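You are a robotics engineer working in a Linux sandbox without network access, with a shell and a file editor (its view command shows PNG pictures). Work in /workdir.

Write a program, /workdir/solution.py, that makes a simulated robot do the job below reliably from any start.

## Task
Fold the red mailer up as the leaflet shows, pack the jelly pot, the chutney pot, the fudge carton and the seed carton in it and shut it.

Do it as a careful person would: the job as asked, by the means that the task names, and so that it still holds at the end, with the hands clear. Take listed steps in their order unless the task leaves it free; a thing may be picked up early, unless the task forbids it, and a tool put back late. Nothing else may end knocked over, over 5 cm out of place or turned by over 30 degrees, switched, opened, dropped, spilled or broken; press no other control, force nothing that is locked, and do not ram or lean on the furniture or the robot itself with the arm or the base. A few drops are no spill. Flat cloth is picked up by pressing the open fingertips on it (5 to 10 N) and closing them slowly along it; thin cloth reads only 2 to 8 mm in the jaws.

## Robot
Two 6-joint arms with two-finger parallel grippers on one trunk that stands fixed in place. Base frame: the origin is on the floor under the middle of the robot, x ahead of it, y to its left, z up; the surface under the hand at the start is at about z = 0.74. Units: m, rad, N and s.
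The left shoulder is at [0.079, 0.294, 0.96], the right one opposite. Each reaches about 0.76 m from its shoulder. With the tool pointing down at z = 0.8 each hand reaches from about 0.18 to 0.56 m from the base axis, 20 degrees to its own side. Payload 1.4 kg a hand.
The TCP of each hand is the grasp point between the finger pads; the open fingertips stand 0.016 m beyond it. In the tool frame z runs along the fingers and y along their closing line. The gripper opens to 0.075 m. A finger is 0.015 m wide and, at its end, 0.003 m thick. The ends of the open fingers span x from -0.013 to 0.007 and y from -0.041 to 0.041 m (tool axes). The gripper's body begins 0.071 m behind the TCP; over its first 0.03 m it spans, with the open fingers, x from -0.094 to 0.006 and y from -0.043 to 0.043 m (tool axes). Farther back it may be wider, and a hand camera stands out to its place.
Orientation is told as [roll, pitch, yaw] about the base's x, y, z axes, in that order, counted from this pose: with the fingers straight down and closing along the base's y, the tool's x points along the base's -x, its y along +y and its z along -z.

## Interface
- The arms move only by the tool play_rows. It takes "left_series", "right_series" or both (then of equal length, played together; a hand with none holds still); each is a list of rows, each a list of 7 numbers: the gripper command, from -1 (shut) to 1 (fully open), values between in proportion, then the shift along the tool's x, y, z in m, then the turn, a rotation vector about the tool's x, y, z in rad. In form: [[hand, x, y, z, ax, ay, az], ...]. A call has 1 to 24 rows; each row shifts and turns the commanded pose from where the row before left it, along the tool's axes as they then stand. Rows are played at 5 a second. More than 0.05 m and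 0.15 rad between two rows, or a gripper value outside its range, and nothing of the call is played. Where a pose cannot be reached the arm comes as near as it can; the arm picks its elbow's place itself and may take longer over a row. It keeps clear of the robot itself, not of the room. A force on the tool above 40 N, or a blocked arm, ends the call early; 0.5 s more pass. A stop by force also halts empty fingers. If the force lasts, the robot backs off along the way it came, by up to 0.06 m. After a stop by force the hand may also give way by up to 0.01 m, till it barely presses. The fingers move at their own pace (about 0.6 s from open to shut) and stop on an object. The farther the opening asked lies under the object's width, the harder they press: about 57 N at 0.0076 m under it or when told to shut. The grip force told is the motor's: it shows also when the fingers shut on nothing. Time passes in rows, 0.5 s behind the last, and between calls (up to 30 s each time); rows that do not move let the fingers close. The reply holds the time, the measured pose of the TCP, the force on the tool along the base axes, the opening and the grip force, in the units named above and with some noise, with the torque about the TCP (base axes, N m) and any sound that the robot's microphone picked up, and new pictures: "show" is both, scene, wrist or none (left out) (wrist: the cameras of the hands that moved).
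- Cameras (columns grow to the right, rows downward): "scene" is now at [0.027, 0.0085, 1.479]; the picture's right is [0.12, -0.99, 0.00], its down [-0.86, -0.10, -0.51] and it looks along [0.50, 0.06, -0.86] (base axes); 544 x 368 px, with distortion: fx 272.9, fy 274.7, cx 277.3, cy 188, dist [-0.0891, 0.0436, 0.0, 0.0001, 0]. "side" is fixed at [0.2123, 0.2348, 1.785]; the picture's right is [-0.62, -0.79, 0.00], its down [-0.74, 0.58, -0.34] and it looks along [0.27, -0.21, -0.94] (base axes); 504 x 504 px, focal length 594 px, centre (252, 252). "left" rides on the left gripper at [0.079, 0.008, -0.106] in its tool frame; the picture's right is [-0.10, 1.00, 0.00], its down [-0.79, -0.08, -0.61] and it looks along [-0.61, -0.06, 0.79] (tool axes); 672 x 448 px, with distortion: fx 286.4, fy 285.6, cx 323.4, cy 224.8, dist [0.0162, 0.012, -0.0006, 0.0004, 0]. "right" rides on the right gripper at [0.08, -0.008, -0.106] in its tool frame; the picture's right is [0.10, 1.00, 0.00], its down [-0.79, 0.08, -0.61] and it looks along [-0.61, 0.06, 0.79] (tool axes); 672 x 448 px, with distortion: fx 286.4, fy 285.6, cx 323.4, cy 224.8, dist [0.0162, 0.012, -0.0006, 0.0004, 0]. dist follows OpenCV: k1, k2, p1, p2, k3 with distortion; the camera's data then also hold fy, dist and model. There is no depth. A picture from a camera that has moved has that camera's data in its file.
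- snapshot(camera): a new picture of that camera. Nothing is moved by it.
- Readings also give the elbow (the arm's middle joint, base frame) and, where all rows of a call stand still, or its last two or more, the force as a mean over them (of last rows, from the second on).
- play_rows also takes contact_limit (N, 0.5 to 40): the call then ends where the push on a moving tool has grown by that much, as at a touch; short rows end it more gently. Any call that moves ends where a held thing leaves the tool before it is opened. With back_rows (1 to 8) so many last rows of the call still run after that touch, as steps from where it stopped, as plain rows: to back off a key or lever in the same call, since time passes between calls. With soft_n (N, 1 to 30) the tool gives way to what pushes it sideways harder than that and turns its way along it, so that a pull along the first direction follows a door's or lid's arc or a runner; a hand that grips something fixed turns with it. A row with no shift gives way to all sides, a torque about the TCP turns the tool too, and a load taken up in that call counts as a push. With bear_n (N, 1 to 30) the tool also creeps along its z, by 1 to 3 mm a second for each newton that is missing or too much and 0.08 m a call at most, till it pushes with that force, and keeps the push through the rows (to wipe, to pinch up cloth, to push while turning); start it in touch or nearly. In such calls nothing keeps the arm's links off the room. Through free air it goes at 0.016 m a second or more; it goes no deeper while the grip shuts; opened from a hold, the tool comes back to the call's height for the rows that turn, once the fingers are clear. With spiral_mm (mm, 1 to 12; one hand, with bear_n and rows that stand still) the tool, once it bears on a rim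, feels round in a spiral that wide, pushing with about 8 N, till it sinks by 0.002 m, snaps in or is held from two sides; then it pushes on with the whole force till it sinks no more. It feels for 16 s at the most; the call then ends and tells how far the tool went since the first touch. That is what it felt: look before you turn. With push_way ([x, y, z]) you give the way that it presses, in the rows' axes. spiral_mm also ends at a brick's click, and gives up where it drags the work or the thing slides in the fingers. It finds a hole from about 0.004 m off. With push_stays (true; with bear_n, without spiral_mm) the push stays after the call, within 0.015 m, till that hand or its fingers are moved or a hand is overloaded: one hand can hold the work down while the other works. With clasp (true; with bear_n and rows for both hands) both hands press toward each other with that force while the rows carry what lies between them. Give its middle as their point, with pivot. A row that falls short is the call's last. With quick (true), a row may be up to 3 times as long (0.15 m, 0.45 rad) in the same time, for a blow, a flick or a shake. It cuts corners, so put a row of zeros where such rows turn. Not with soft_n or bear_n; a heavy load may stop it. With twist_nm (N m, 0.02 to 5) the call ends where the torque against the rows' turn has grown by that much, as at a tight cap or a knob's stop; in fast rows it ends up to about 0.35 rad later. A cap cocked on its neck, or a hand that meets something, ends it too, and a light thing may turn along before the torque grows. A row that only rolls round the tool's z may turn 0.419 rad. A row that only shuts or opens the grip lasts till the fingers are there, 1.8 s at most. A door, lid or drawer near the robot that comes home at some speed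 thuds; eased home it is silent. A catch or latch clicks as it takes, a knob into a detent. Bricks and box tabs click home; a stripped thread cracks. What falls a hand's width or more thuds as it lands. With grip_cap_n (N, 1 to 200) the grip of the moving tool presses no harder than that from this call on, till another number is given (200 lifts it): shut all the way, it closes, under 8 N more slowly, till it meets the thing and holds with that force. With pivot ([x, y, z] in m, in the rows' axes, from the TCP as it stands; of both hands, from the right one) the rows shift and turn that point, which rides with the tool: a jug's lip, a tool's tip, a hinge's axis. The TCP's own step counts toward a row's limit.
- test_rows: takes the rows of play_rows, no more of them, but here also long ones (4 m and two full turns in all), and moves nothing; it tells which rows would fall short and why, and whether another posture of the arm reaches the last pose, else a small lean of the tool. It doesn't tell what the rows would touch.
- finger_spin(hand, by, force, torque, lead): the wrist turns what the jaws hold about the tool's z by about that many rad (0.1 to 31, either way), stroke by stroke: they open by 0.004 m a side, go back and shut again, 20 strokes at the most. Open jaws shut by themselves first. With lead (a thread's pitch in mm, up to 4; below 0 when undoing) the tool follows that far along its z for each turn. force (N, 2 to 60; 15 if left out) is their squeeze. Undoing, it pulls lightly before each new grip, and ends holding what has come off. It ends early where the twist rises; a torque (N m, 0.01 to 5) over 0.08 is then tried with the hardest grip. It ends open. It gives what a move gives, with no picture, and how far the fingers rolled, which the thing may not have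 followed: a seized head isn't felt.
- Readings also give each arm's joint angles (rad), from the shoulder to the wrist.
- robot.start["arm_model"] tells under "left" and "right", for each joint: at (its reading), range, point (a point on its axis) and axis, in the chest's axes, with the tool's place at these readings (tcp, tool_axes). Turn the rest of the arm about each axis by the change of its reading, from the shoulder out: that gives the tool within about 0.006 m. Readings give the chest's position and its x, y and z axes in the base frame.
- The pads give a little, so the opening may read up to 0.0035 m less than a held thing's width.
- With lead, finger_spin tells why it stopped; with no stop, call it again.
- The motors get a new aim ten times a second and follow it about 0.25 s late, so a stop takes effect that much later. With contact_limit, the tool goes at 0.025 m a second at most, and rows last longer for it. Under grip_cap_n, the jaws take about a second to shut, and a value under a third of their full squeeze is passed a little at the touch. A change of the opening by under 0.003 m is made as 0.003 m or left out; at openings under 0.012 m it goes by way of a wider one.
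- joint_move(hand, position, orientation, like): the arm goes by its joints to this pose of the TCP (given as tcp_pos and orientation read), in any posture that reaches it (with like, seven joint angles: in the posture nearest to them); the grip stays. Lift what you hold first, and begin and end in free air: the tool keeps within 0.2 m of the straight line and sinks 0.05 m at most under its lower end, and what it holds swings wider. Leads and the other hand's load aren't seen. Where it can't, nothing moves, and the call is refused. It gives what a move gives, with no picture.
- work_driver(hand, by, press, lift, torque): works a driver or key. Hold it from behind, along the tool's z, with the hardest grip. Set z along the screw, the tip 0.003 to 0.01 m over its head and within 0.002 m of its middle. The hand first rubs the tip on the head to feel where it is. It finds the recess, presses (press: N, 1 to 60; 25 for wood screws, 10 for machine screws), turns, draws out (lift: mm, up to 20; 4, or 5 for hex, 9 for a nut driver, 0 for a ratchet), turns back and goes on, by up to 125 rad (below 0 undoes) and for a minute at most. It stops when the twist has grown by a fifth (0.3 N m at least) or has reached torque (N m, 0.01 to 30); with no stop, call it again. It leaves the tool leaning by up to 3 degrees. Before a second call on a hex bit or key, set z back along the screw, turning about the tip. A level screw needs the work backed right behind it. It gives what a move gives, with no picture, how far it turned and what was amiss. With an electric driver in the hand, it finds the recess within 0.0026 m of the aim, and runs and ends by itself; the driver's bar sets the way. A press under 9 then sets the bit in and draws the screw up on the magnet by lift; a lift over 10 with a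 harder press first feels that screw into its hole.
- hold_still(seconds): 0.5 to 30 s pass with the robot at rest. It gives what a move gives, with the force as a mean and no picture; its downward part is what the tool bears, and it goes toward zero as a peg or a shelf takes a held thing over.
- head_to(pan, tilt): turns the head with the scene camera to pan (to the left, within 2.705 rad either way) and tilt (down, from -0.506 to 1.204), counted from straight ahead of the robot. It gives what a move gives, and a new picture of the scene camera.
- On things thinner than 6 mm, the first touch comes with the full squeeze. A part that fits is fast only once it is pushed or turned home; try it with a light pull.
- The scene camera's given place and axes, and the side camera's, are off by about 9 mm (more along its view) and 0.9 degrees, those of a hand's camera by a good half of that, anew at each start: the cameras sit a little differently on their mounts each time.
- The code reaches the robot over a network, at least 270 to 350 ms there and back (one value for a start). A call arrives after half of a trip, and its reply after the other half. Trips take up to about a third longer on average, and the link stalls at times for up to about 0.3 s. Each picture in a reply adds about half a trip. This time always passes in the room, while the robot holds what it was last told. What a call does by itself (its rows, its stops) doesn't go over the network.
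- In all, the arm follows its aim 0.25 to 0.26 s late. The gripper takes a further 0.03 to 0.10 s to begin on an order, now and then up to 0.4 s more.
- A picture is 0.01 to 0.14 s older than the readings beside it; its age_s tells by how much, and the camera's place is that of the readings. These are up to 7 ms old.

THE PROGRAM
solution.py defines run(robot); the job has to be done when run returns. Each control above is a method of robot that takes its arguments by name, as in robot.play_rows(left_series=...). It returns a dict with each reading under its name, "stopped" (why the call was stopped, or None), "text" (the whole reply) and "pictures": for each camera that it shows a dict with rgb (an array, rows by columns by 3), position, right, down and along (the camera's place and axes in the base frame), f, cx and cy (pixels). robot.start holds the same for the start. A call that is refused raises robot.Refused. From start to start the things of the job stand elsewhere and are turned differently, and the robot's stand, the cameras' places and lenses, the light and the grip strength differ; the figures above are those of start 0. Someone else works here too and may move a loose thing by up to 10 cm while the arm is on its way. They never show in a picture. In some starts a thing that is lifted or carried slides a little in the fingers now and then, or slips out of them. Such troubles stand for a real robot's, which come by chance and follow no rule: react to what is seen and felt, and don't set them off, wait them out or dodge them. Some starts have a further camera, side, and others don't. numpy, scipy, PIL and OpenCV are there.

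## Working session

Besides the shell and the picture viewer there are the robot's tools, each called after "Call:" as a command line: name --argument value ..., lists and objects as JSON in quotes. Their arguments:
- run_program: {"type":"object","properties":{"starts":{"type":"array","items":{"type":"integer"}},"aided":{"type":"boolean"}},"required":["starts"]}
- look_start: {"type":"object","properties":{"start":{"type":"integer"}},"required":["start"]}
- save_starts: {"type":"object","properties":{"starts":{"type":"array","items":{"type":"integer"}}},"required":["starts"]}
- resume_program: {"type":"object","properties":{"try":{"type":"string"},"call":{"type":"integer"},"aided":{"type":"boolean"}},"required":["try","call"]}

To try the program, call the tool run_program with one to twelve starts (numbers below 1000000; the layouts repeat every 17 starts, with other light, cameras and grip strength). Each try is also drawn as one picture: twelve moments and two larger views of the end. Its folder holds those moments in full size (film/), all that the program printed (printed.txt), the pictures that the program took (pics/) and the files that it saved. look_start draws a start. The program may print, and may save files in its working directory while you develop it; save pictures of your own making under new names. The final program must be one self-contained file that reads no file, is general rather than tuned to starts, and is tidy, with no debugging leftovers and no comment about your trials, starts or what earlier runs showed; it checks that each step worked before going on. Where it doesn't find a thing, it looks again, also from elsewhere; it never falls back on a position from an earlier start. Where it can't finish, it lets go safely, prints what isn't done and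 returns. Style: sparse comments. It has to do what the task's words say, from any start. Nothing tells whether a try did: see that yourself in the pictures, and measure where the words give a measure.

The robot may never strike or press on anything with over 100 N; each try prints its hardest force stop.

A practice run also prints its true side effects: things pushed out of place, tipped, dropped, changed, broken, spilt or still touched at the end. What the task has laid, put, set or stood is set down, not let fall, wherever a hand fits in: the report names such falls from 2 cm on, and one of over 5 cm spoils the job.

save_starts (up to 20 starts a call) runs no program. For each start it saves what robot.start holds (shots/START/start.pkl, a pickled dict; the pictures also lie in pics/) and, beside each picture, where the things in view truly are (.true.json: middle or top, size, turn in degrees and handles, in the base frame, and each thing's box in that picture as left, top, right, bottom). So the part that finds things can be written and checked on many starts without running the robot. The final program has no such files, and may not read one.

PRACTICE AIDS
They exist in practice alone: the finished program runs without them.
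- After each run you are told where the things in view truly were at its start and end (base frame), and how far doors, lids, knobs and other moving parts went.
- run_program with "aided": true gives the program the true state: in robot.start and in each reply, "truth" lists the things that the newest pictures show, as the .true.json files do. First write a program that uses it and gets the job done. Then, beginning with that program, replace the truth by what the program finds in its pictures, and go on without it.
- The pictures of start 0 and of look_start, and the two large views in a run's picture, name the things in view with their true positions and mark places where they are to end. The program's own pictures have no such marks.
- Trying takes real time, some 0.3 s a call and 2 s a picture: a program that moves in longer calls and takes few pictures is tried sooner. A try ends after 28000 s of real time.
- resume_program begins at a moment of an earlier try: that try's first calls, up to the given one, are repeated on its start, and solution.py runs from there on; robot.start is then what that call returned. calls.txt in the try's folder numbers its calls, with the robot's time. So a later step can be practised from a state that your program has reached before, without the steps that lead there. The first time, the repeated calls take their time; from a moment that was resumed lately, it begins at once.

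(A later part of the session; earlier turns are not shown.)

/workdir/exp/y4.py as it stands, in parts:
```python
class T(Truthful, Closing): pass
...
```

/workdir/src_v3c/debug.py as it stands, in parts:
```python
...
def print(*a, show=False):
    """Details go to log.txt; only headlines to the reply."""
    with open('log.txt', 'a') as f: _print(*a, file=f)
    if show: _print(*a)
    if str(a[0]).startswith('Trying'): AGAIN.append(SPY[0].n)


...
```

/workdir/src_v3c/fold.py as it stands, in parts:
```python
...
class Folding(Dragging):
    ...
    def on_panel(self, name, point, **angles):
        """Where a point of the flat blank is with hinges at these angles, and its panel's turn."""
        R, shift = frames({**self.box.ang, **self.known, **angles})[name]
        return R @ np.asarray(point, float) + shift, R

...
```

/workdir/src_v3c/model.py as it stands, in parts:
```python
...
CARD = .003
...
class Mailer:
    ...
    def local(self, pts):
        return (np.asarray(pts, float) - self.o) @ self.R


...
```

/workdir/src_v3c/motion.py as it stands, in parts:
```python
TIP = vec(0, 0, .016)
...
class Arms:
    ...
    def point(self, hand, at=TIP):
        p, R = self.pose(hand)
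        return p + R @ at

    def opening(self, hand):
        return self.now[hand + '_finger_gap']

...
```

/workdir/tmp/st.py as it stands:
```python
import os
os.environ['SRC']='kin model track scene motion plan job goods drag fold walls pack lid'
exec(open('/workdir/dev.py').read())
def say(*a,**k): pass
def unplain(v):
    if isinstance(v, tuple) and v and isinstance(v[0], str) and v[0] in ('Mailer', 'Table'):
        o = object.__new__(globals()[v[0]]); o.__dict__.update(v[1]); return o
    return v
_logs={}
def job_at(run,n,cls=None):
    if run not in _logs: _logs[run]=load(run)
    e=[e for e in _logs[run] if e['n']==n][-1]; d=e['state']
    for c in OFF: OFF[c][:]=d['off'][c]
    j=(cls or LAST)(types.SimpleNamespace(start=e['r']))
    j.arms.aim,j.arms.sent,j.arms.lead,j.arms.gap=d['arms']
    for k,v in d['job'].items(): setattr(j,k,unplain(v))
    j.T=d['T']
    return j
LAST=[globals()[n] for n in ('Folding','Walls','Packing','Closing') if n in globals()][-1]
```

```bash
cd /workdir && cat > tmp/fk1.py <<'E'
exec(open('/workdir/tmp/st.py').read())
import re
def in_fork(self, hand):
    a = self.arms
    front, rear = sorted((self.box.local(a.point(hand, TIP + (.005, y * a.opening(hand), 0))) for y in (-.5, .5)), key=lambda p: p[1])
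    def seen_from(point, tip):
        _, v, z = tip - point
        return np.degrees(np.arctan2(-v, z) + CARD / 2 / np.hypot(v, z)), np.hypot(v, z)
    lid, _ = seen_from(self.on_panel('lid', (0, .1172, CARD / 2))[0], rear)
    both, r = seen_from(self.on_panel('lid', (0, .232, CARD / 2), lid=lid)[0], front)
    return lid, (both - lid) % 360, r, front
for run in sys.argv[1:]:
    print(run)
    for l in open(f'/workdir/runs/{run}/log.txt'):
        m=re.match(r'#(\d+) fork',l)
        if m:
            j=job_at(run,int(m[1])); L,T,r,f=in_fork(j,'right')
            print(m[1],f"L {L:.0f} T {T:.0f} r {r*1e3:.0f} front {np.round(f*1e3)} g{j.arms.opening('right')*1e3:.0f} | true {j.T['red mailer lid']['now']:.0f} {j.T['red mailer tuck flap']['now']:.0f}")
E
python3 tmp/fk1.py 066_start2 066_start10 066_start15 066_start0 066_start12; for s in 2 10 0 13; do ./lg 066_start$s flaps shut | cut -c1-170; done
```

```text
066_start2
713 L -10 T 98 r 52 front [ 26.  28. 176.] g53 | true -5 96
714 L -10 T 107 r 54 front [ 26.  26. 167.] g53 | true -3 108
715 L -10 T 121 r 60 front [ 28.  23. 152.] g53 | true -5 125
716 L -1 T 128 r 44 front [ 28.  27. 149.] g36 | true -3 131
717 L 14 T 124 r 41 front [ 28.   4. 142.] g36 | true 11 127
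718 L 27 T 122 r 40 front [ 26. -13. 129.] g36 | true 23 126
719 L 39 T 121 r 41 front [ 26. -27. 111.] g37 | true 36 126
720 L 51 T 120 r 45 front [ 25. -37.  88.] g41 | true 48 124
721 L 64 T 119 r 43 front [ 25. -43.  68.] g43 | true 61 123
722 L 72 T 117 r 43 front [ 26. -44.  55.] g44 | true 69 121
066_start10
747 L -9 T 96 r 54 front [ 27.  25. 177.] g55 | true -4 92
748 L -9 T 109 r 57 front [ 28.  22. 164.] g55 | true -1 108
749 L -7 T 116 r 56 front [ 29.  21. 157.] g51 | true 1 116
750 L 2 T 117 r 40 front [ 28.  21. 157.] g36 | true 2 116
751 L 14 T 115 r 38 front [ 27.   2. 148.] g36 | true 13 116
752 L 26 T 114 r 38 front [ 26. -15. 135.] g36 | true 23 116
753 L 44 T 112 r 39 front [ 27. -37. 108.] g38 | true 43 110
754 L 58 T 114 r 38 front [ 27. -43.  85.] g38 | true 58 106
755 L 66 T 116 r 41 front [ 25. -45.  66.] g42 | true 68 103
756 L 67 T 118 r 46 front [ 24. -43.  60.] g45 | true 68 106
066_start15
747 L -10 T 95 r 52 front [ 25.  30. 179.] g53 | true -6 91
748 L -10 T 107 r 54 front [ 25.  28. 168.] g53 | true -5 104
749 L -11 T 118 r 58 front [ 26.  27. 157.] g53 | true -2 119
750 L 0 T 127 r 43 front [ 26.  26. 150.] g35 | true -1 128
751 L 15 T 123 r 41 front [ 27.   3. 142.] g35 | true 12 124
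752 L 27 T 121 r 40 front [ 27. -14. 130.] g35 | true 24 124
753 L 40 T 119 r 41 front [ 25. -29. 112.] g37 | true 36 122
754 L 51 T 123 r 43 front [ 24. -35.  90.] g39 | true 48 124
755 L 61 T 121 r 45 front [ 24. -40.  71.] g42 | true 59 121
756 L 70 T 116 r 45 front [ 23. -45.  56.] g45 | true 68 116
066_start0
721 L -11 T 99 r 52 front [ 25.  30. 175.] g53 | true -5 95
722 L -11 T 112 r 55 front [ 26.  28. 163.] g53 | true -3 112
723 L -11 T 125 r 63 front [ 30.  24. 147.] g53 | true -10 72
724 L -9 T 129 r 56 front [ 29.  29. 146.] g46 | true -9 73
725 L 5 T 126 r 55 front [ 30.   8. 140.] g46 | true 2 70
727 L 23 T 124 r 42 front [ 27.  -8. 132.] g36 | true 16 47
728 L 35 T 120 r 41 front [ 25. -24. 119.] g36 | true 27 46
729 L 43 T 121 r 45 front [ 19. -32. 102.] g40 | true 36 50
730 L 50 T 125 r 49 front [ 19. -33.  86.] g42 | true 42 53
731 L 57 T 123 r 53 front [ 19. -38.  71.] g46 | true 50 58
066_start12
716 L -10 T 97 r 54 front [ 25.  26. 176.] g55 | true -3 96
717 L -10 T 111 r 57 front [ 26.  24. 163.] g55 | true -1 116
718 L -7 T 127 r 62 front [ 31.  20. 144.] g51 | true -7 110
719 L -6 T 128 r 62 front [ 31.  21. 143.] g50 | true -7 111
720 L 8 T 124 r 59 front [ 32.  -1. 134.] g50 | true 3 110
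721 L 21 T 122 r 58 front [ 31. -16. 122.] g50 | true 14 110
722 L 31 T 122 r 58 front [ 30. -26. 108.] g50 | true 25 110
723 L 37 T 126 r 60 front [ 25. -27.  96.] g50 | true 33 111
724 L 42 T 129 r 62 front [ 19. -28.  84.] g50 | true 41 110
725 L 49 T 130 r 63 front [ 16. -29.  73.] g50 | true 47 109
== flaps@614
 look#618 d[1 4] y-0.1 sh0.78 0s 
 look#624 d[-1 2] y-0.4 sh0.78 0s 
#624 tuck held l[-27 65 197] F[-1 -1.4 -3.1] g3 | M[1 -2 1] | back=91 lid=-6 tuck=6
#630 wingR 0 [129 68 125] r[130 68 124] F[-0.2 -0.1 -0.4] g0 | M[1 -2 1] | wingR=3
#631 wingR 25 [128 51 126] r[127 44 125] F[-1.4 -1.9 -0.4] g0 | M[0 -5 1] y-1 t0 | tuck=4 wingR=24
#632 wingR 50 [120 37 127] r[120 35 125] F[-2.6 -1 -0.4] g0 | M[0 -5 1] y-1 t0 | wingR=42
#633 wingR 75 [106 28 127] r[108 32 128] F[-4 0.2 -1.1] g0 | M[-1 -5 1] y-1 t0 | wingR=61
#634 wingR 100 [90 25 127] r[89 31 133] F[-3.6 1.2 -1.1] g0 | M[-1 -5 1] y-1 t0 | wingR=100
#635 wingR 125 [75 29 127] r[70 33 135] F[-2.4 2.1 -1.4] g0 | M[-1 -5 1] y-1 t0 | tuck=5 wingR=134
#636 wingR 152 [62 41 126] r[62 44 128] F[-0.5 0.7 0.7] g0 | M[0 -5 1] | wingR=158
#637 wingR 152 [62 41 126] r[61 43 128] F[-0.7 1.3 0 ] g0 | M[0 -5 1] | 
#638 held r[60 43 128] F[-1 1.7 -0.4] g0 | M[0 -5 1] | 
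 look#643 d[-1 2] y-0.3 sh0.64 0s wingR=93+15 
 look#649 d[-1 2] y-0.0 sh0.66 0s wingR=93+15 
 look#652 d[-1 1] y0.3 sh0.75 0s wingR=93+15 
 look#657 d[-1 1] y-0.4 sh0.76 0s tuck=11-7 wingR=93+13 
#657 tuck held r[28 73 197] F[0.3 -1.9 -3.9] g2 |  lid=-9 tuck=11 wingR=93
#663 wingL 0 [-129 69 125] l[-127 72 125] F[-0.6 -0.6 0.2] g0 |  tuck=10 wingL=4
#664 wingL 25 [-128 53 126] l[-125 50 126] F[0.5 -2.7 0.3] g0 | M[2 -2 1] | lid=-5 tuck=4 wingL=22
#665 wingL 50 [-120 39 127] l[-119 40 127] F[1.7 -2.1 -0.4] g0 | M[2 -2 1] | wingL=42
#666 wingL 75 [-106 30 128] l[-108 32 127] F[2.9 -0.8 -0.2] g0 | M[2 -2 1] | wingL=66
#667 wingL 100 [-90 27 128] l[-88 30 132] F[2 -0.2 0.2] g0 | M[2 -2 1] | wingL=104
#668 wingL 125 [-75 31 128] l[-74 34 132] F[1.8 1.2 -0.4] g0 | M[2 -2 1] | wingL=131
#669 wingL 152 [-62 42 127] l[-64 45 127] F[1 1.2 0.1] g0 | M[1 -3 1] | tuck=6 wingL=157
#670 wingL 152 [-62 42 127] l[-61 44 128] F[0.1 0.1 1.3] g0 | M[1 -3 1] | 
#671 held l[-61 44 128] F[0.1 -0.1 1.3] g0 | M[1 -3 1] | lid=-6
 look#676 d[-0 2] y0.2 sh0.66 0s wingL=93+13 wingR=93+13 
 look#680 d[-2 2] y0.2 sh0.57 0s wingL=93+12 wingR=93+12 
#685 pinch l[-50 -60 39] F[0.3 -0.2 -6.2] g3 | M[2 -2 1] | wingL=93
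 look#688 d[-1 1] y0.1 sh0.58 0s wingL=93+11 wingR=93+12 
#689 turn 0 30 r[29 42 195] F[-2.1 3.3 -4.9] g2 |  lid=2 tuck=25
#690 turn -8 65 r[28 55 186] F[0.2 0.1 -1.7] g2 |  lid=-7 tuck=64
#691 turn -22 97 r[28 79 173] F[-1 2 -2.8] g2 |  back=88 lid=-18 tuck=96
#692 turn -35 112 r[28 101 161] F[-1.8 3.5 -3.4] g2 |  back=86 lid=-28 tuck=109
#693 turn -45 124 r[28 117 148] F[-0.5 0.8 -2.7] g2 |  lid=-37 tuck=122
#695 back r[29 33 180] F[1.2 -1.7 -0.5] g2 |  lid=0 tuck=76
 look#700 d[-1 3] y0.4 sh0.51 2s wingL=93+10 wingR=93+11 
== shut@701
== flaps@609
 look#613 d[1 2] y-0.3 sh0.77 0s 
 look#620 d[-1 2] y-0.2 sh0.75 0s 
#620 tuck held l[-28 64 199] F[-0.5 -1.2 -3.3] g2 | M[1 -2 1] | back=91 lid=-6 tuck=7
#626 wingR 0 [129 69 125] r[131 70 125] F[-0.5 -0 -0.4] g0 | M[1 -2 1] | wingR=3
#627 wingR 25 [128 53 126] r[129 48 126] F[-1.8 -2.2 -0.6] g0 | M[-1 -5 1] y-1 t0 | tuck=5 wingR=19
#628 wingR 50 [120 39 127] r[120 36 128] F[-4 -0.5 -1.9] g0 | M[-1 -5 1] y-1 t0 | wingR=42
#629 wingR 75 [106 30 128] r[108 33 128] F[-4.4 0 -1.1] g0 | M[-2 -6 1] y-1 t0 | wingR=63
#630 wingR 100 [90 27 128] r[87 29 133] F[-4.3 2 -2.4] g0 | M[-2 -6 1] y-1 t0 | wingR=106
#631 wingR 125 [75 31 128] r[71 32 133] F[-3.3 3.2 -2.5] g0 | M[-2 -6 1] y-1 t0 | tuck=6 wingR=132
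#632 wingR 152 [62 42 127] r[61 45 127] F[-1.2 1.8 -0.5] g0 | M[-2 -6 1] | wingR=160
#633 wingR 152 [62 42 127] r[61 45 128] F[-1.3 1.9 -0.7] g0 | M[-2 -6 1] | 
#634 held r[61 45 128] F[-1.2 1.8 -0.7] g0 | M[-2 -6 1] | 
 look#639 d[-1 1] y-0.5 sh0.69 0s wingR=95+10 
 look#645 d[-2 1] y-0.3 sh0.70 0s wingR=94+11 
 look#648 d[-1 2] y-0.0 sh0.69 0s wingR=94+10 
 look#655 d[0 1] y0.1 sh0.72 0s wingR=94+10 
#655 tuck held r[27 77 200] F[-0.2 -1.6 -5.6] g2 |  lid=-11 tuck=13 wingR=94
#661 wingL 0 [-129 75 124] l[-131 75 125] F[1.2 0.3 -1.7] g0 |  tuck=11
#662 wingL 25 [-128 59 126] l[-130 55 127] F[2.8 -1.9 -1.6] g0 | M[1 -2 1] y1 t0 | lid=-7 tuck=7 wingL=17
#663 wingL 50 [-120 45 129] l[-120 41 130] F[4.6 0.1 -2.5] g0 | M[1 -2 1] y1 t0 | wingL=44
#664 wingL 75 [-106 36 130] l[-109 38 131] F[5.3 1 -2.4] g0 | M[1 -2 1] y1 t0 | wingL=64
#665 wingL 100 [-90 33 130] l[-86 33 135] F[4.4 2.1 -2 ] g0 | M[1 -2 1] y1 t0 | wingL=111
#666 wingL 125 [-75 37 130] l[-70 38 134] F[2.7 2.6 -1.8] g0 | M[1 -2 1] y1 t0 | wingL=141
#667 wingL 152 [-62 48 128] l[-61 52 130] F[1.1 2.6 -1.2] g0 | M[1 -2 1] y1 t0 | wingL=169
#668 wingL 152 [-62 48 128] l[-60 51 130] F[1.2 2.5 -1.5] g0 | M[1 -2 1] | 
#669 held l[-60 51 130] F[1.2 2.6 -1.6] g0 | M[1 -2 1] | 
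 look#674 d[0 0] y0.5 sh0.59 0s wingL=100-80 wingR=94+11 WRONG
#679 wingL 0 [-129 72 125] l[-130 68 124] F[-0.7 -0 0.4] g0 |  wingL=100
#680 wingL 25 [-128 56 126] l[-127 53 126] F[-0.2 -0.5 0.3] g0 |  
#681 wingL 50 [-120 42 128] l[-109 29 132] F[-0.3 -0.4 -0 ] g0 |  
#682 wingL 75 [-106 33 129] l[-102 36 134] F[0.1 -0 -1 ] g0 |  
#683 wingL 100 [-90 30 129] l[-93 38 134] F[0.8 0.6 -1.5] g0 |  wingL=102
#684 wingL 125 [-75 34 129] l[-81 40 130] F[0.6 0.2 -0.2] g0 |  wingL=126
#685 wingL 152 [-62 45 127] l[-67 48 127] F[0.5 0.3 0.1] g0 |  wingL=156
#686 wingL 152 [-62 45 127] l[-63 47 129] F[0.8 0.7 -0.5] g0 |  wingL=158
#687 held l[-63 47 129] F[0.9 0.9 -0.7] g0 |  
 look#692 d[0 0] y0.4 sh0.61 0s wingL=100-78 wingR=94+11 WRONG
#697 wingL 0 [-129 71 125] l[-131 70 124] F[0.4 0.1 -0.1] g0 |  wingL=100
#698 wingL 25 [-128 55 126] l[-128 54 126] F[0.8 -0.1 -0.8] g0 |  
#699 wingL 50 [-120 41 128] l[-109 26 130] F[-0.4 -0.5 0.7] g0 |  
#700 wingL 75 [-106 32 129] l[-102 35 135] F[0.8 0.5 -1.1] g0 |  
#701 wingL 100 [-90 29 129] l[-92 38 134] F[0.9 0.4 -0.6] g0 |  wingL=105
#702 wingL 125 [-75 33 128] l[-80 39 131] F[1 0.8 -0.5] g0 |  wingL=128
#703 wingL 152 [-62 44 127] l[-69 46 126] F[1.4 2 -1.6] g0 |  wingL=153
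#704 wingL 152 [-62 44 127] l[-64 46 128] F[1.1 1.6 -1 ] g0 |  wingL=156
#705 held l[-64 46 128] F[1.2 1.7 -1.1] g0 |  
 look#710 d[0 -0] y0.6 sh0.63 0s wingR=94+12 
 look#714 d[-1 1] y0.7 sh0.55 0s wingR=94+12 
#719 pinch l[-50 -61 39] F[1.1 0.3 -7.9] g3 | M[0 -1 1] y-1 t0 | wingL=100
 look#722 d[0 -0] y0.2 sh0.63 0s wingL=100+6 wingR=94+13 
#723 turn 0 30 r[28 44 199] F[-3.7 5.2 -7.5] g2 |  lid=1 tuck=26
#724 turn -8 65 r[27 55 189] F[-0.2 0.8 -1.3] g2 |  lid=-8 tuck=64
#725 turn -22 97 r[28 79 174] F[0.7 -1.3 -0.6] g2 |  back=88 lid=-20 tuck=96
#726 turn -35 112 r[27 100 162] F[-0.8 1.4 -1.6] g2 |  lid=-29 tuck=109
#727 turn -45 124 r[23 114 154] F[-1.5 3.5 -2.5] g2 | M[-1 5 1] y1 t0 | lid=-32 tuck=116
#729 back r[25 29 181] F[0.5 0.5 -0.3] g2 | M[-1 5 2] y1 t0 | lid=3 tuck=72
 look#734 d[-0 -2] y0.0 sh0.55 0s wingL=100+7 wingR=94+11 
== shut@735
== flaps@621
 look#625 d[1 2] y0.5 sh0.79 0s 
 look#632 d[-0 1] y0.3 sh0.80 0s 
#632 tuck held l[-28 65 196] F[-0.3 -1.2 -3.6] g2 |  back=91 lid=-6 tuck=6
#638 wingR 0 [129 66 125] r[126 68 125] F[0.9 -0.3 0.7] g0 | M[0 -2 1] | wingR=5
#639 wingR 25 [128 50 126] r[125 46 126] F[-1.3 -2.1 -0.7] g0 | M[-1 -5 1] y-1 t0 | lid=-4 tuck=3 wingR=20
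#640 wingR 50 [120 36 126] r[119 36 127] F[-2.4 -1.4 -0.9] g0 | M[-1 -6 1] y-1 t0 | wingR=40
#641 wingR 75 [106 27 126] r[109 29 127] F[-3.7 -0.1 -1 ] g0 | M[-2 -6 1] y-1 t0 | wingR=63
#642 wingR 100 [90 24 126] r[88 26 130] F[-2.8 0.9 -0.8] g0 | M[-2 -7 1] | lid=-6 tuck=5 wingR=102
#643 wingR 125 [75 28 126] r[73 30 132] F[-2.9 2.6 -1.8] g0 | M[-2 -7 1] | wingR=128
#644 wingR 152 [62 39 126] r[62 43 128] F[-1.1 2.3 -0.8] g0 | M[-2 -7 1] | tuck=7 wingR=158
#645 wingR 152 [62 39 126] r[60 43 128] F[-1 1.9 -0.9] g0 | M[-2 -7 1] | 
#646 held r[59 42 128] F[-1 2 -1.1] g0 | M[-2 -7 1] | 
 look#651 d[-1 1] y-0.2 sh0.67 0s lid=-7+6 
 look#657 d[-2 1] y-0.4 sh0.70 0s 
 look#660 d[-2 2] y0.1 sh0.74 0s 
 look#666 d[-1 2] y0.8 sh0.78 0s tuck=8-6 
#666 tuck held r[27 66 200] F[0.4 -1 -3.9] g2 | M[1 -2 2] y-1 t0 | wingR=93
#672 wingL 0 [-129 67 125] l[-127 68 126] F[-0.1 -0.1 -0.6] g0 | M[1 -2 1] y-1 t0 | wingL=5
#673 wingL 25 [-128 51 126] l[-125 46 128] F[0.4 -2.3 -0.4] g0 | M[2 -3 1] | tuck=5 wingL=28
#674 wingL 50 [-120 37 126] l[-119 38 128] F[2.2 -1.4 -1.9] g0 | M[2 -4 1] | wingL=43
#675 wingL 75 [-106 27 127] l[-107 29 129] F[2.7 -0.4 -1.3] g0 | M[2 -4 1] | wingL=69
#676 wingL 100 [-90 24 127] l[-91 25 128] F[3.8 2.1 -2.4] g0 | M[2 -4 1] | wingL=97
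#677 wingL 125 [-75 29 127] l[-76 29 130] F[3.3 3.5 -3.1] g0 | M[2 -4 1] | wingL=123
#678 wingL 152 [-62 40 126] l[-63 41 125] F[1.5 3.4 -1.5] g0 | M[2 -4 2] y-1 t0 | tuck=6 wingL=153
#679 wingL 152 [-62 40 126] l[-60 41 127] F[1.6 3.4 -1.9] g0 | M[2 -4 1] y-1 t0 | wingL=155
#680 held l[-60 41 127] F[1.4 3.1 -1.5] g0 | M[2 -4 1] y-1 t0 | 
 look#685 d[-0 1] y1.0 sh0.66 0s 
 look#689 d[-1 1] y0.9 sh0.62 0s 
#693 pinch l[-47 -60 44] F[1 0.4 -8.2] g2 | M[1 -1 1] y-1 t0 | wingL=91
 look#696 d[-1 0] y0.9 sh0.67 0s 
#697 turn 0 30 r[29 40 196] F[-2.2 3.3 -4.6] g2 | M[1 0 1] y-1 t0 | lid=2 tuck=24
#698 turn -8 65 r[29 52 188] F[-3.3 6.1 -4.6] g2 | M[1 0 1] y-1 t0 | lid=-6 tuck=62
#699 turn -22 97 r[28 76 174] F[-3.1 5.9 -3.4] g2 | M[1 0 1] y-1 t0 | back=88 lid=-18 tuck=95
#700 turn -35 112 r[27 97 162] F[-4 7.6 -4 ] g2 | M[1 0 1] y-1 t0 | back=86 lid=-28 tuck=109
#701 turn -45 124 r[27 113 150] F[-3.4 6.6 -3.7] g2 | M[1 0 1] y-1 t0 | lid=-37 tuck=121
#703 back r[28 29 181] F[-1.2 2.6 -1 ] g2 | M[1 0 2] y-1 t0 | lid=0 tuck=75
 look#708 d[-1 -0] y1.0 sh0.56 0s wingR=93+6 
== shut@709
== flaps@673
 look#677 d[2 3] y-0.1 sh0.79 0s 
 look#684 d[1 2] y-0.3 sh0.78 0s 
#684 tuck held l[-28 62 199] F[0.2 -0.6 -4.4] g2 | M[-1 -2 1] | lid=-4 tuck=4
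#690 wingR 0 [129 65 125] r[128 64 124] F[0.8 0 1.7] g0 | M[0 -2 1] | wingR=4
#691 wingR 25 [128 49 126] r[126 45 124] F[-0.7 -2.5 0.6] g0 | M[-1 -4 1] y-1 t0 | lid=-1 tuck=-0 wingR=20
#692 wingR 50 [120 35 126] r[120 36 128] F[-1.8 -2.1 0.7] g0 | M[-1 -4 1] y-1 t0 | wingR=39
#693 wingR 75 [106 26 126] r[105 26 128] F[-3.3 -0.1 0 ] g0 | M[-1 -4 1] | wingR=70
#694 wingR 100 [90 23 126] r[90 25 129] F[-3.8 1.6 -1.3] g0 | M[-1 -5 1] | wingR=99
#695 wingR 125 [75 27 126] r[74 29 131] F[-3.7 3.6 -2.8] g0 | M[-1 -5 1] | lid=-3 tuck=2 wingR=127
#696 wingR 152 [62 38 126] r[63 40 126] F[-1.9 3.3 -1.7] g0 | M[-1 -5 1] | wingR=154
#697 wingR 152 [62 38 126] r[62 40 126] F[-2.1 3.6 -2.1] g0 | M[-1 -5 1] | 
#698 held r[61 40 127] F[-2.2 3.8 -2.3] g0 | M[-1 -5 1] | 
 look#703 d[-1 2] y-0.2 sh0.68 0s 
 look#709 d[-2 2] y-0.2 sh0.71 0s 
 look#712 d[-1 2] y0.6 sh0.75 0s 
 look#718 d[1 1] y-0.3 sh0.79 0s 
#718 tuck held r[26 64 192] F[0.5 -0.8 -3.5] g2 |  tuck=4 wingR=92
#724 wingL 0 [-129 66 125] l[-127 65 125] F[-1.1 -0.2 1.3] g0 | M[-1 -2 1] | wingL=4
#725 wingL 25 [-128 50 126] l[-125 46 125] F[0.1 -2.8 0.7] g0 | M[-1 -3 1] | tuck=-0 wingL=23
#726 wingL 50 [-120 36 126] l[-120 37 126] F[1.1 -2.5 0.7] g0 | M[-1 -3 1] | wingL=40
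#727 wingL 75 [-106 26 126] l[-109 29 128] F[3.3 -0.7 -0.7] g0 | M[-1 -4 1] | wingL=63
#728 wingL 100 [-90 23 126] l[-89 26 132] F[3.8 1.3 -2 ] g0 | M[-1 -4 1] | wingL=102
#729 wingL 125 [-75 28 126] l[-72 28 130] F[2.1 1.4 -0.6] g0 | M[-1 -4 2] | tuck=2 wingL=131
#730 wingL 152 [-62 39 126] l[-62 41 127] F[0.6 0.8 0.4] g0 | M[-1 -4 1] | wingL=159
#731 wingL 152 [-62 39 126] l[-61 41 127] F[0.4 0.5 0.7] g0 | M[-1 -4 1] | 
#732 held l[-61 42 127] F[0.4 0.5 0.6] g0 | M[-1 -4 1] | 
 look#737 d[2 2] y-0.1 sh0.67 0s 
 look#741 d[1 1] y-0.2 sh0.64 0s 
#745 pinch l[-49 -60 40] F[-0.1 -0.2 -6.6] g2 |  wingL=94
 look#748 d[1 2] y-0.1 sh0.64 0s 
#749 turn 0 30 r[28 41 190] F[-1.1 2.2 -3.2] g2 | M[-1 -2 1] | lid=4 tuck=22
#750 turn -8 65 r[27 56 184] F[0.1 -0 -2 ] g2 | M[-1 -2 1] | lid=-5 tuck=61
#751 turn -22 97 r[27 79 172] F[-0.6 0.9 -2.6] g2 | M[-1 -2 1] | back=88 lid=-16 tuck=93
#752 turn -35 112 r[26 101 162] F[-1.4 2.4 -3.2] g2 | M[-1 -2 1] | back=86 lid=-26 tuck=107
#753 turn -45 124 r[25 118 148] F[0.3 -1 -2.6] g2 | M[-1 -2 1] | lid=-36 tuck=120
#755 back r[26 31 178] F[0.4 -0.5 -0.5] g2 | M[-1 -2 2] | lid=3 tuck=72
 look#760 d[1 0] y-0.2 sh0.53 0s 
== shut@761
```

```bash
cd /workdir && ./lg 066_start2 sideR pack | cut -c1-170; ./lg 066_start12 sideR pack | cut -c1-170; ./lg 066_start13 ends ears | cut -c1-170 | head -60
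```

```text
== sideR@455
 look#461 d[-0 2] y-0.7 sh0.67 2s 
 look#464 d[-1 2] y-0.6 sh0.64 0s 
#469 pinch l[-101 -11 29] F[0 -0.8 -6.4] g9 | M[0 -2 1] | lid=-15 bearL=90
 look#471 d[-0 0] y0.3 sh0.68 0s 
#476 tipped l[-103 -12 34] F[0 -0.8 2.3] g9 r[245 -2 10] F[-0.1 0.3 0.3] g0 | M[-1 -5 12] y-0 t4 | 
#478 down l[-103 -11 30] F[0.5 -0 -7.6] g9 r[208 0 9] F[-0.7 0.2 0.5] g0 | M[-3 -4 2] | outerR=7 topR=4 innerR=3
 look#481 d[-0 2] y0.4 sh0.59 0s 
 look#485 d[-0 1] y1.0 sh0.62 0s 
#485 upright r[123 1 90] F[-1.1 -0.1 -0.3] g40 | M[0 -1 2] y-1 t0 | outerR=84 topR=7 innerR=6
#486 rolled r[87 -1 32] F[0.7 -0.1 -3.5] g40 | M[0 -1 1] y-1 t0 | fearR=94 outerR=90 topR=99 innerR=37
#487 deep r[89 0 15] F[0 0.1 -3 ] g28 | M[0 -1 1] y-1 t0 | fearR=92 innerR=60
#488 0 0.028 r[89 0 15] F[-0.1 0.6 -1.3] g28 | M[0 -1 1] y-1 t0 | 
#489 4 0.022 r[93 1 16] F[-0.3 0.3 -1.3] g20 | M[0 0 1] y-1 t0 | fearR=89 outerR=89 topR=84 innerR=83
 >>#490 ['stopped in row 2 (right hand): the held thing left the tool; the commanded pose is now the measured one']
#491 9 0.016 r[96 1 16] F[-1.3 1.1 -3.4] g14 | M[0 0 2] y-1 t0 | topR=71 innerR=103
#492 9 0.011 r[96 1 16] F[-1 0.7 -2.7] g14 | M[0 0 2] y-1 t0 | 
#493 4 0 r[103 2 17] F[-0.9 0.9 -3.3] g9 | M[4 1 2] y-1 t0 | innerR=110
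#494 0 0 r[103 3 16] F[0 0.3 -1.2] g9 | M[4 1 2] | topR=73 innerR=107
 >>#495 ['heard: click, click']
#496 dragged r[104 5 5] F[0.9 3.6 -14.4] g9 | M[4 2 2] | topR=83 innerR=98
 look#501 d[0 4] y0.0 sh0.67 1s 
#501 let go r[102 -36 70] F[0.4 -0.6 2.1] g32 | M[0 -4 2] | 
 look#505 d[0 3] y-0.3 sh0.69 0s 
#509 press r[94 -10 58] F[0.3 -0.1 -20.5] g0 | M[0 -3 2] | topR=90 innerR=91
#510 seated r[94 -10 58] F[0.3 -0.1 -20.5] g0 | M[0 -3 2] | outerR=90
 >>#511 ['right hand out of reach, approached as far as the arm can: row 3 (row 3: the arm would meet the other arm; short by 0.003 m and 0.017 rad)']
Trying again: out of reach
 at roll:1806 seat:1780 let_go:996 move:780 play:762
 look#520 d[-0 2] y0.4 sh0.82 0s 
== pack@521
== sideR@434
 look#440 d[-1 2] y-0.1 sh0.73 2s 
 look#443 d[-2 2] y-0.0 sh0.66 0s 
#446 pinch l[-101 -13 27] F[-0.6 -1.4 -4.1] g9 | M[1 -3 2] | lid=-15 bearR=88
 look#448 d[-3 2] y-0.7 sh0.65 0s 
#453 tipped l[-105 -19 32] F[-0 -0.2 1.8] g9 r[246 2 11] F[-0.3 -0.2 -0.1] g0 | M[-2 -10 13] y1 t5 | 
 >>#454 ['stopped in row 3 (right hand): the force on the tool passed its limit at 40 N (the readings are from after the stop); the commanded pose is now the me']
Trying again: stopped in row 3 (right hand): the force on the tool passed its limit at 40 N (the readings are from after the stop)
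 at roll:1797 raise_side:1710 move:780 play:762
 look#463 d[-1 3] y-0.1 sh0.79 0s 
 look#466 d[-1 3] y0.2 sh0.65 0s 
#470 pinch l[-99 -11 31] F[-0.3 -0.2 -7.1] g9 | M[3 -3 2] | 
 look#472 d[-1 1] y0.1 sh0.71 0s 
#475 tipped l[-108 -11 38] F[0.4 0.2 -0 ] g9 r[244 0 12] F[-0 0.4 0 ] g0 | M[-4 -4 16] y-0 t5 | 
#477 down l[-105 -11 31] F[0.2 0.1 -7.5] g9 r[205 0 10] F[-0.1 0.3 0.1] g0 | M[-4 -2 2] | outerR=8 topR=4 innerR=4
 look#480 d[-0 2] y0.8 sh0.59 0s 
 look#484 d[-2 2] y1.6 sh0.54 0s 
#484 upright r[123 -3 89] F[-1.5 0.6 -0.7] g40 | M[2 -2 2] y-2 t0 | outerR=85 topR=6 innerR=6
#485 rolled r[86 -1 34] F[0.7 -0.2 -3.4] g40 | M[2 -2 1] y-2 t0 | fearR=95 bearR=90 outerR=90 topR=99 innerR=33
#486 deep r[91 -1 21] F[-0.5 0.9 -5 ] g26 | M[2 -2 1] y-2 t0 | fearR=93 innerR=59
#487 deep r[90 -5 14] F[-0.1 0.6 -6.1] g28 | M[2 -2 1] y-2 t0 | 
#488 0 0.028 r[90 -4 15] F[0.1 1.1 -0.8] g28 | M[2 -2 1] y-2 t0 | 
 >>#489 ['stopped in row 2 (right hand): the held thing left the tool; the commanded pose is now the measured one']
#490 4 0.022 r[95 -1 13] F[-0.2 0.1 -0 ] g22 | M[2 3 2] y-2 t1 | fearR=90 topR=73 innerR=99
#491 9 0.016 r[97 1 12] F[-0.5 -0.3 0 ] g15 | M[1 2 2] y-1 t0 | topR=72 innerR=102
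#492 9 0.011 r[97 0 12] F[-0.1 -0.4 0.4] g14 | M[2 2 2] y-2 t0 | innerR=104
#493 4 0 r[107 -1 12] F[-1.1 -0.1 -1.1] g9 | M[8 1 3] y-2 t1 | innerR=108
#494 0 0 r[105 1 13] F[0.1 -0.4 0.7] g8 | M[7 2 3] y-1 t1 | topR=74 innerR=107
 >>#495 ['heard: click, click']
#496 dragged r[105 2 6] F[0.7 4.1 -15.3] g9 | M[6 1 2] y-1 t0 | topR=82 innerR=99
 look#501 d[-2 4] y0.5 sh0.61 1s outerR=90+9 innerR=98-6 fearR=90+9 
#501 let go r[102 -39 72] F[0.2 -0.9 1.5] g32 | M[2 -4 2] y-1 t0 | 
 look#505 d[-1 4] y-0.1 sh0.58 0s outerR=90+9 fearR=90+8 
#508 press r[95 -12 60] F[0.2 -0 -20.3] g0 | M[1 -4 2] | topR=91 innerR=90
#509 seated r[95 -12 60] F[0.2 -0.1 -20.1] g0 | M[1 -4 2] | 
 look#513 d[-1 3] y-0.3 sh0.59 1s outerR=90+9 fearR=90+8 
== pack@514
== ends@133
 look#137 d[-1 -0] y-0.7 sh0.68 0s 
#140 press l[1 -26 1] F[-0 0.1 -16.7] g0 | M[1 0 1] y1 t0 | 
 look#143 d[-0 -0] y-0.6 sh0.67 0s 
#148 push r[0 247 5] F[-0.2 -7.6 -2.5] g70 | M[0 0 1] y1 t0 | 
#149 up r[1 214 100] F[-0.2 -4.6 -3.5] g70 | M[0 0 1] y1 t0 | back=13 lid=24 tuck=5
 look#154 d[-0 1] y-0.6 sh0.71 0s 
#154 prised r[3 239 118] F[-0.3 0.4 -0.7] g70 | M[0 -1 1] y1 t0 | back=-0 lid=7 tuck=1
#158 under r[-4 228 30] F[0.2 -1.3 -1.5] g70 | M[0 -1 1] y1 t0 | lid=10
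#160 raised r[-4 37 209] F[0.2 -3.3 -3.6] g70 | M[0 -1 1] y1 t0 | back=70 lid=23 tuck=2
 look#165 d[-2 1] y-0.7 sh0.64 1s 
#169 tipped l[24 -149 8] F[0.1 -1 0.9] g0 r[-2 202 48] F[-0.7 -1.2 -2.2] g0 | M[1 10 34] y1 t33 | back=33 lid=10
 >>#170 ['stopped in row 3 (left hand): the force on the tool passed its limit at 40 N (the readings are from after the stop); the commanded pose is now the mea']
Trying again: stopped in row 3 (left hand): the force on the tool passed its limit at 40 N (the readings are from after the stop)
 at front_wall:1488 see_saw:1480 move:780 play:762
 look#177 d[-2 -1] y-0.6 sh0.57 1s 
#181 tipped l[23 -149 10] F[-0.7 0.5 -0.5] g0 r[3 203 43] F[0.7 1.7 3.7] g0 | M[2 10 34] y1 t33 | 
 look#186 d[-1 -1] y-0.5 sh0.53 1s 
 look#190 d[-0 -2] y-0.4 sh0.57 1s 
#194 press r[25 6 1] F[0.2 1.2 -14.1] g0 | M[-1 1 1] y-1 t0 | front=30 back=31
 look#197 d[-0 1] y-0.1 sh0.56 0s front=30-8 
#199 front 35 [22 -99 23] l[21 -102 19] F[-0.1 3.8 1.6] g0 |  front=28
#200 front 52 [22 -91 34] l[21 -91 33] F[0.1 5.8 2.7] g0 |  front=45
#201 front 69 [22 -80 42] l[21 -80 41] F[-0.1 6.4 2 ] g0 |  front=63
#202 front 86 [22 -67 46] l[21 -70 45] F[-0 8 0.5] g0 |  front=78
#203 front 103 [22 -54 46] l[25 -54 45] F[-0.4 7.3 -0.6] g0 |  front=99
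#204 front 121 [22 -40 43] l[22 -40 44] F[-0.4 6.9 -2.4] g0 |  front=117
#205 front 138 [22 -29 35] l[23 -29 36] F[-0.4 6 -3.9] g0 |  front=134
#206 front 152 [22 -22 27] l[22 -26 33] F[-1 9.4 -7.8] g0 |  front=139 fearR=-7 fearL=-7
#207 front 152 [22 -22 27] l[22 -24 30] F[-0.8 11.4 -11.7] g0 |  front=143 fearR=-17 fearL=-17
#208 front 152 [22 -22 27] l[23 -23 28] F[-1 11.8 -11.9] g0 |  front=145 fearR=-23 fearL=-23
#209 held l[23 -22 27] F[-0.9 10.4 -10.9] g0 |  front=148 fearR=-31 fearL=-31
 look#215 d[0 -1] y0.3 sh0.79 1s fearR=-15+15 fearL=-15+23 WRONG
 look#222 d[-0 1] y0.1 sh0.70 1s fearR=-15+15 fearL=-15+23 WRONG
 look#226 d[0 1] y0.1 sh0.65 1s fearR=-15+15 fearL=-15+23 WRONG
#230 press l[1 10 2] F[0.2 -0.8 -12 ] g0 |  front=88 fearR=-15 fearL=-15
 look#233 d[0 0] y0.1 sh0.52 0s fearR=-15+15 fearL=-15+23 WRONG
#234 under r[-1 102 92] F[0.4 -1.5 -0.7] g0 |  back=59 lid=15
#235 back 78 [0 83 88] r[1 82 91] F[-0.1 -2.5 -0.3] g0 |  back=71
#236 back 92 [0 61 92] r[-1 62 90] F[-0.2 -3.7 -1.4] g0 |  back=83
#237 back 104 [0 42 90] r[-1 41 91] F[-0 -2.8 -1.4] g0 |  back=96 tuck=-0
#238 back 104 [0 42 90] r[-1 41 91] F[0.1 -2.6 -1.4] g0 |  
#239 held r[0 41 91] F[0.1 -2.5 -1.3] g0 |  
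 look#245 d[1 0] y-0.0 sh0.62 0s fearR=-15+15 fearL=-15+23 WRONG
 look#250 d[-0 -1] y0.2 sh0.66 0s fearR=-15+15 fearL=-15+23 WRONG
#254 block l[21 -68 2] F[-0.4 1.5 -6.4] g0 r[2 153 60] F[0.1 0.1 0.1] g0 |  back=50 lid=10
#255 back 55 [0 96 46] r[2 98 48] F[0.1 -0.9 -0.7] g0 | M[0 -3 1] | 
#256 back 72 [0 82 55] r[-3 77 62] F[-0 -1.4 -0.7] g0 | M[-2 -7 6] y2 t4 | back=62
#257 back 89 [0 65 59] r[-1 62 61] F[0.4 -2.3 -1.1] g0 | M[-1 -6 4] y1 t2 | back=79
#258 back 106 [0 48 59] r[-1 50 58] F[0.2 -3.6 -2.6] g0 | M[-1 -6 1] y1 t0 | back=94
#259 back 126 [0 29 51] r[0 28 52] F[0.4 -2 -3.2] g0 | M[-1 -6 1] y1 t0 | back=116
#260 back 148 [0 12 36] r[0 13 41] F[0.3 -0.6 -3.3] g0 | M[-1 -6 1] y1 t0 | back=136
#261 back 148 [0 12 36] r[0 11 40] F[0.2 -0.9 -4.7] g0 | M[-1 -6 1] y1 t0 | bearR=-2 bearL=-2
#262 held r[0 11 40] F[0.2 -0.7 -4.3] g0 | M[-1 -6 1] y1 t0 | back=138 bearR=-5 bearL=-5
 look#267 d[-1 -1] y-0.0 sh0.62 0s fearR=-15+15 fearL=-15+22 WRONG
== ears@268
```

```bash
cd /workdir && for s in 0 13 15 8; do echo == $s; grep -h "WRONG" runs/066_start$s/log.txt | cut -c1-150 | head -18; done
```

```text
== 0
  look#208 d[-1 -1] y0.7 sh0.76 1s fearR=-13+21 WRONG
  look#215 d[-0 2] y-0.1 sh0.68 1s fearR=-13+22 WRONG
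  look#219 d[-0 -0] y-0.1 sh0.67 1s fearR=-13+22 WRONG
  look#224 d[-2 0] y0.1 sh0.57 0s fearR=-13+22 WRONG
  look#236 d[-0 -0] y-0.0 sh0.67 0s fearR=-13+22 WRONG
  look#241 d[1 0] y-0.1 sh0.67 0s fearR=-13+22 WRONG
  look#265 d[-1 0] y0.4 sh0.56 0s fearR=-13+23 WRONG
  look#285 d[-2 1] y1.1 sh0.76 0s fearR=-13+23 WRONG
  look#318 d[-2 1] y0.9 sh0.72 0s fearR=-13+24 WRONG
== 13
  look#215 d[0 -1] y0.3 sh0.79 1s fearR=-15+15 fearL=-15+23 WRONG
  look#222 d[-0 1] y0.1 sh0.70 1s fearR=-15+15 fearL=-15+23 WRONG
  look#226 d[0 1] y0.1 sh0.65 1s fearR=-15+15 fearL=-15+23 WRONG
  look#233 d[0 0] y0.1 sh0.52 0s fearR=-15+15 fearL=-15+23 WRONG
  look#245 d[1 0] y-0.0 sh0.62 0s fearR=-15+15 fearL=-15+23 WRONG
  look#250 d[-0 -1] y0.2 sh0.66 0s fearR=-15+15 fearL=-15+23 WRONG
  look#267 d[-1 -1] y-0.0 sh0.62 0s fearR=-15+15 fearL=-15+22 WRONG
  look#274 d[-0 -0] y0.2 sh0.56 0s fearR=-15+15 fearL=-15+21 WRONG
  look#291 d[1 1] y-0.3 sh0.65 0s front=88-11 fearL=-15+21 WRONG
  look#298 d[0 -0] y-0.4 sh0.74 0s fearR=-15+15 fearL=-15+21 WRONG
  look#313 d[-0 1] y0.2 sh0.77 0s fearL=-15+20 WRONG
  look#329 d[-0 1] y0.3 sh0.71 0s fearR=-14+15 fearL=-14+19 WRONG
  look#347 d[0 1] y-0.0 sh0.76 0s fearL=-14+18 WRONG
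  look#353 d[1 2] y-0.2 sh0.73 0s fearL=-14+18 WRONG
  look#360 d[3 1] y-0.6 sh0.76 0s fearL=-14+18 WRONG
  look#391 d[1 1] y-0.5 sh0.66 0s bearL=88+7 fearL=-14+17 WRONG
  look#795 d[0 4] y-0.4 sh0.84 4s wingR=74+17 WRONG
== 15
  look#160 d[-0 -1] y0.4 sh0.43 5s front=0+18 WRONG
  look#189 d[2 -1] y0.0 sh0.69 1s fearL=-14+17 fearR=-14+8 WRONG
  look#196 d[1 -0] y-0.3 sh0.68 1s fearL=-14+17 fearR=-14+7 WRONG
  look#200 d[1 -0] y-0.2 sh0.63 1s fearL=-14+17 fearR=-14+7 WRONG
  look#205 d[2 -0] y-0.2 sh0.55 0s fearL=-14+17 WRONG
  look#217 d[1 -1] y-0.2 sh0.60 0s fearL=-14+17 WRONG
  look#222 d[1 -1] y-0.2 sh0.64 0s fearL=-14+17 WRONG
  look#238 d[1 -2] y-0.3 sh0.69 0s fearL=-14+17 WRONG
  look#245 d[2 -1] y-0.0 sh0.47 1s fearL=-14+17 WRONG
  look#262 d[-1 -1] y0.1 sh0.68 0s fearL=-14+17 front=88-10 WRONG
  look#269 d[-1 -2] y0.2 sh0.81 0s fearL=-14+17 WRONG
  look#285 d[-0 -1] y0.4 sh0.73 0s fearL=-14+17 WRONG
  look#301 d[-1 -1] y0.4 sh0.71 0s fearL=-14+17 WRONG
  look#321 d[0 -1] y0.2 sh0.72 0s fearL=-14+17 WRONG
  look#327 d[-0 0] y0.0 sh0.66 0s fearL=-14+17 WRONG
  look#332 d[2 -1] y0.1 sh0.72 0s fearL=-14+17 WRONG
  look#363 d[1 -1] y0.0 sh0.66 0s fearL=-14+17 WRONG
== 8
  look#162 d[-2 -2] y-0.3 sh0.37 5s front=0+19 WRONG
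```

```bash
cd /workdir && ls && wc -l src/*.py && cat mk2.sh mkfinal.sh && cat exp/y4.py
```

```text
__pycache__
cal.py
cal2.py
dev.py
exp
geo.py
lg
mark
marks
mk.sh
mk2.sh
mkfinal.sh
mont.py
pics
rect.py
runs
shots
solution.py
src
src_v1
src_v2a
src_v2b
src_v3a
src_v3b
src_v3c
start0
t1.py
t2.py
t3.py
tips.py
tmp
   129 src/debug.py
    88 src/drag.py
   186 src/fold.py
   155 src/goods.py
   180 src/job.py
   110 src/kin.py
   117 src/lid.py
    17 src/main.py
   124 src/model.py
   151 src/motion.py
    40 src/pack.py
   125 src/plan.py
   122 src/scene.py
   300 src/track.py
   272 src/walls.py
    84 src/xlib.py
  2200 total
#!/bin/bash
cd /workdir/src; cat kin.py model.py track.py scene.py motion.py plan.py job.py goods.py drag.py fold.py walls.py pack.py lid.py debug.py ../"$1" > ../solution.py; cd ..; python3 -m py_compile solution.py
#!/bin/bash
cd /workdir/src; cat kin.py model.py track.py scene.py motion.py plan.py job.py goods.py drag.py fold.py walls.py pack.py lid.py main.py | grep -v '  #D$' > ../solution.py; cd ..; python3 -m py_compile solution.py


class T(Truthful, Closing): pass
UPTO = None
FALLBACK = False
def run(robot):
    j = begin(T, robot); L, R = 'left', 'right'
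    def cal(): j.calibrate(); j.robot.set_gauge(j.box)
    stages(j, [('cal', cal), ('room', j.make_room), ('drag', j.drag), ('ends', j.end_walls), ('ears', j.ears),
               ('sideL', lambda: j.side_wall(L, j.hold_ear)), ('sideR', lambda: j.side_wall(R, j.hold_side)),
               ('pack', j.pack_all), ('flaps', j.fold_lid_flaps), ('shut', j.shut_lid), ('end', lambda: 0)], UPTO)
```

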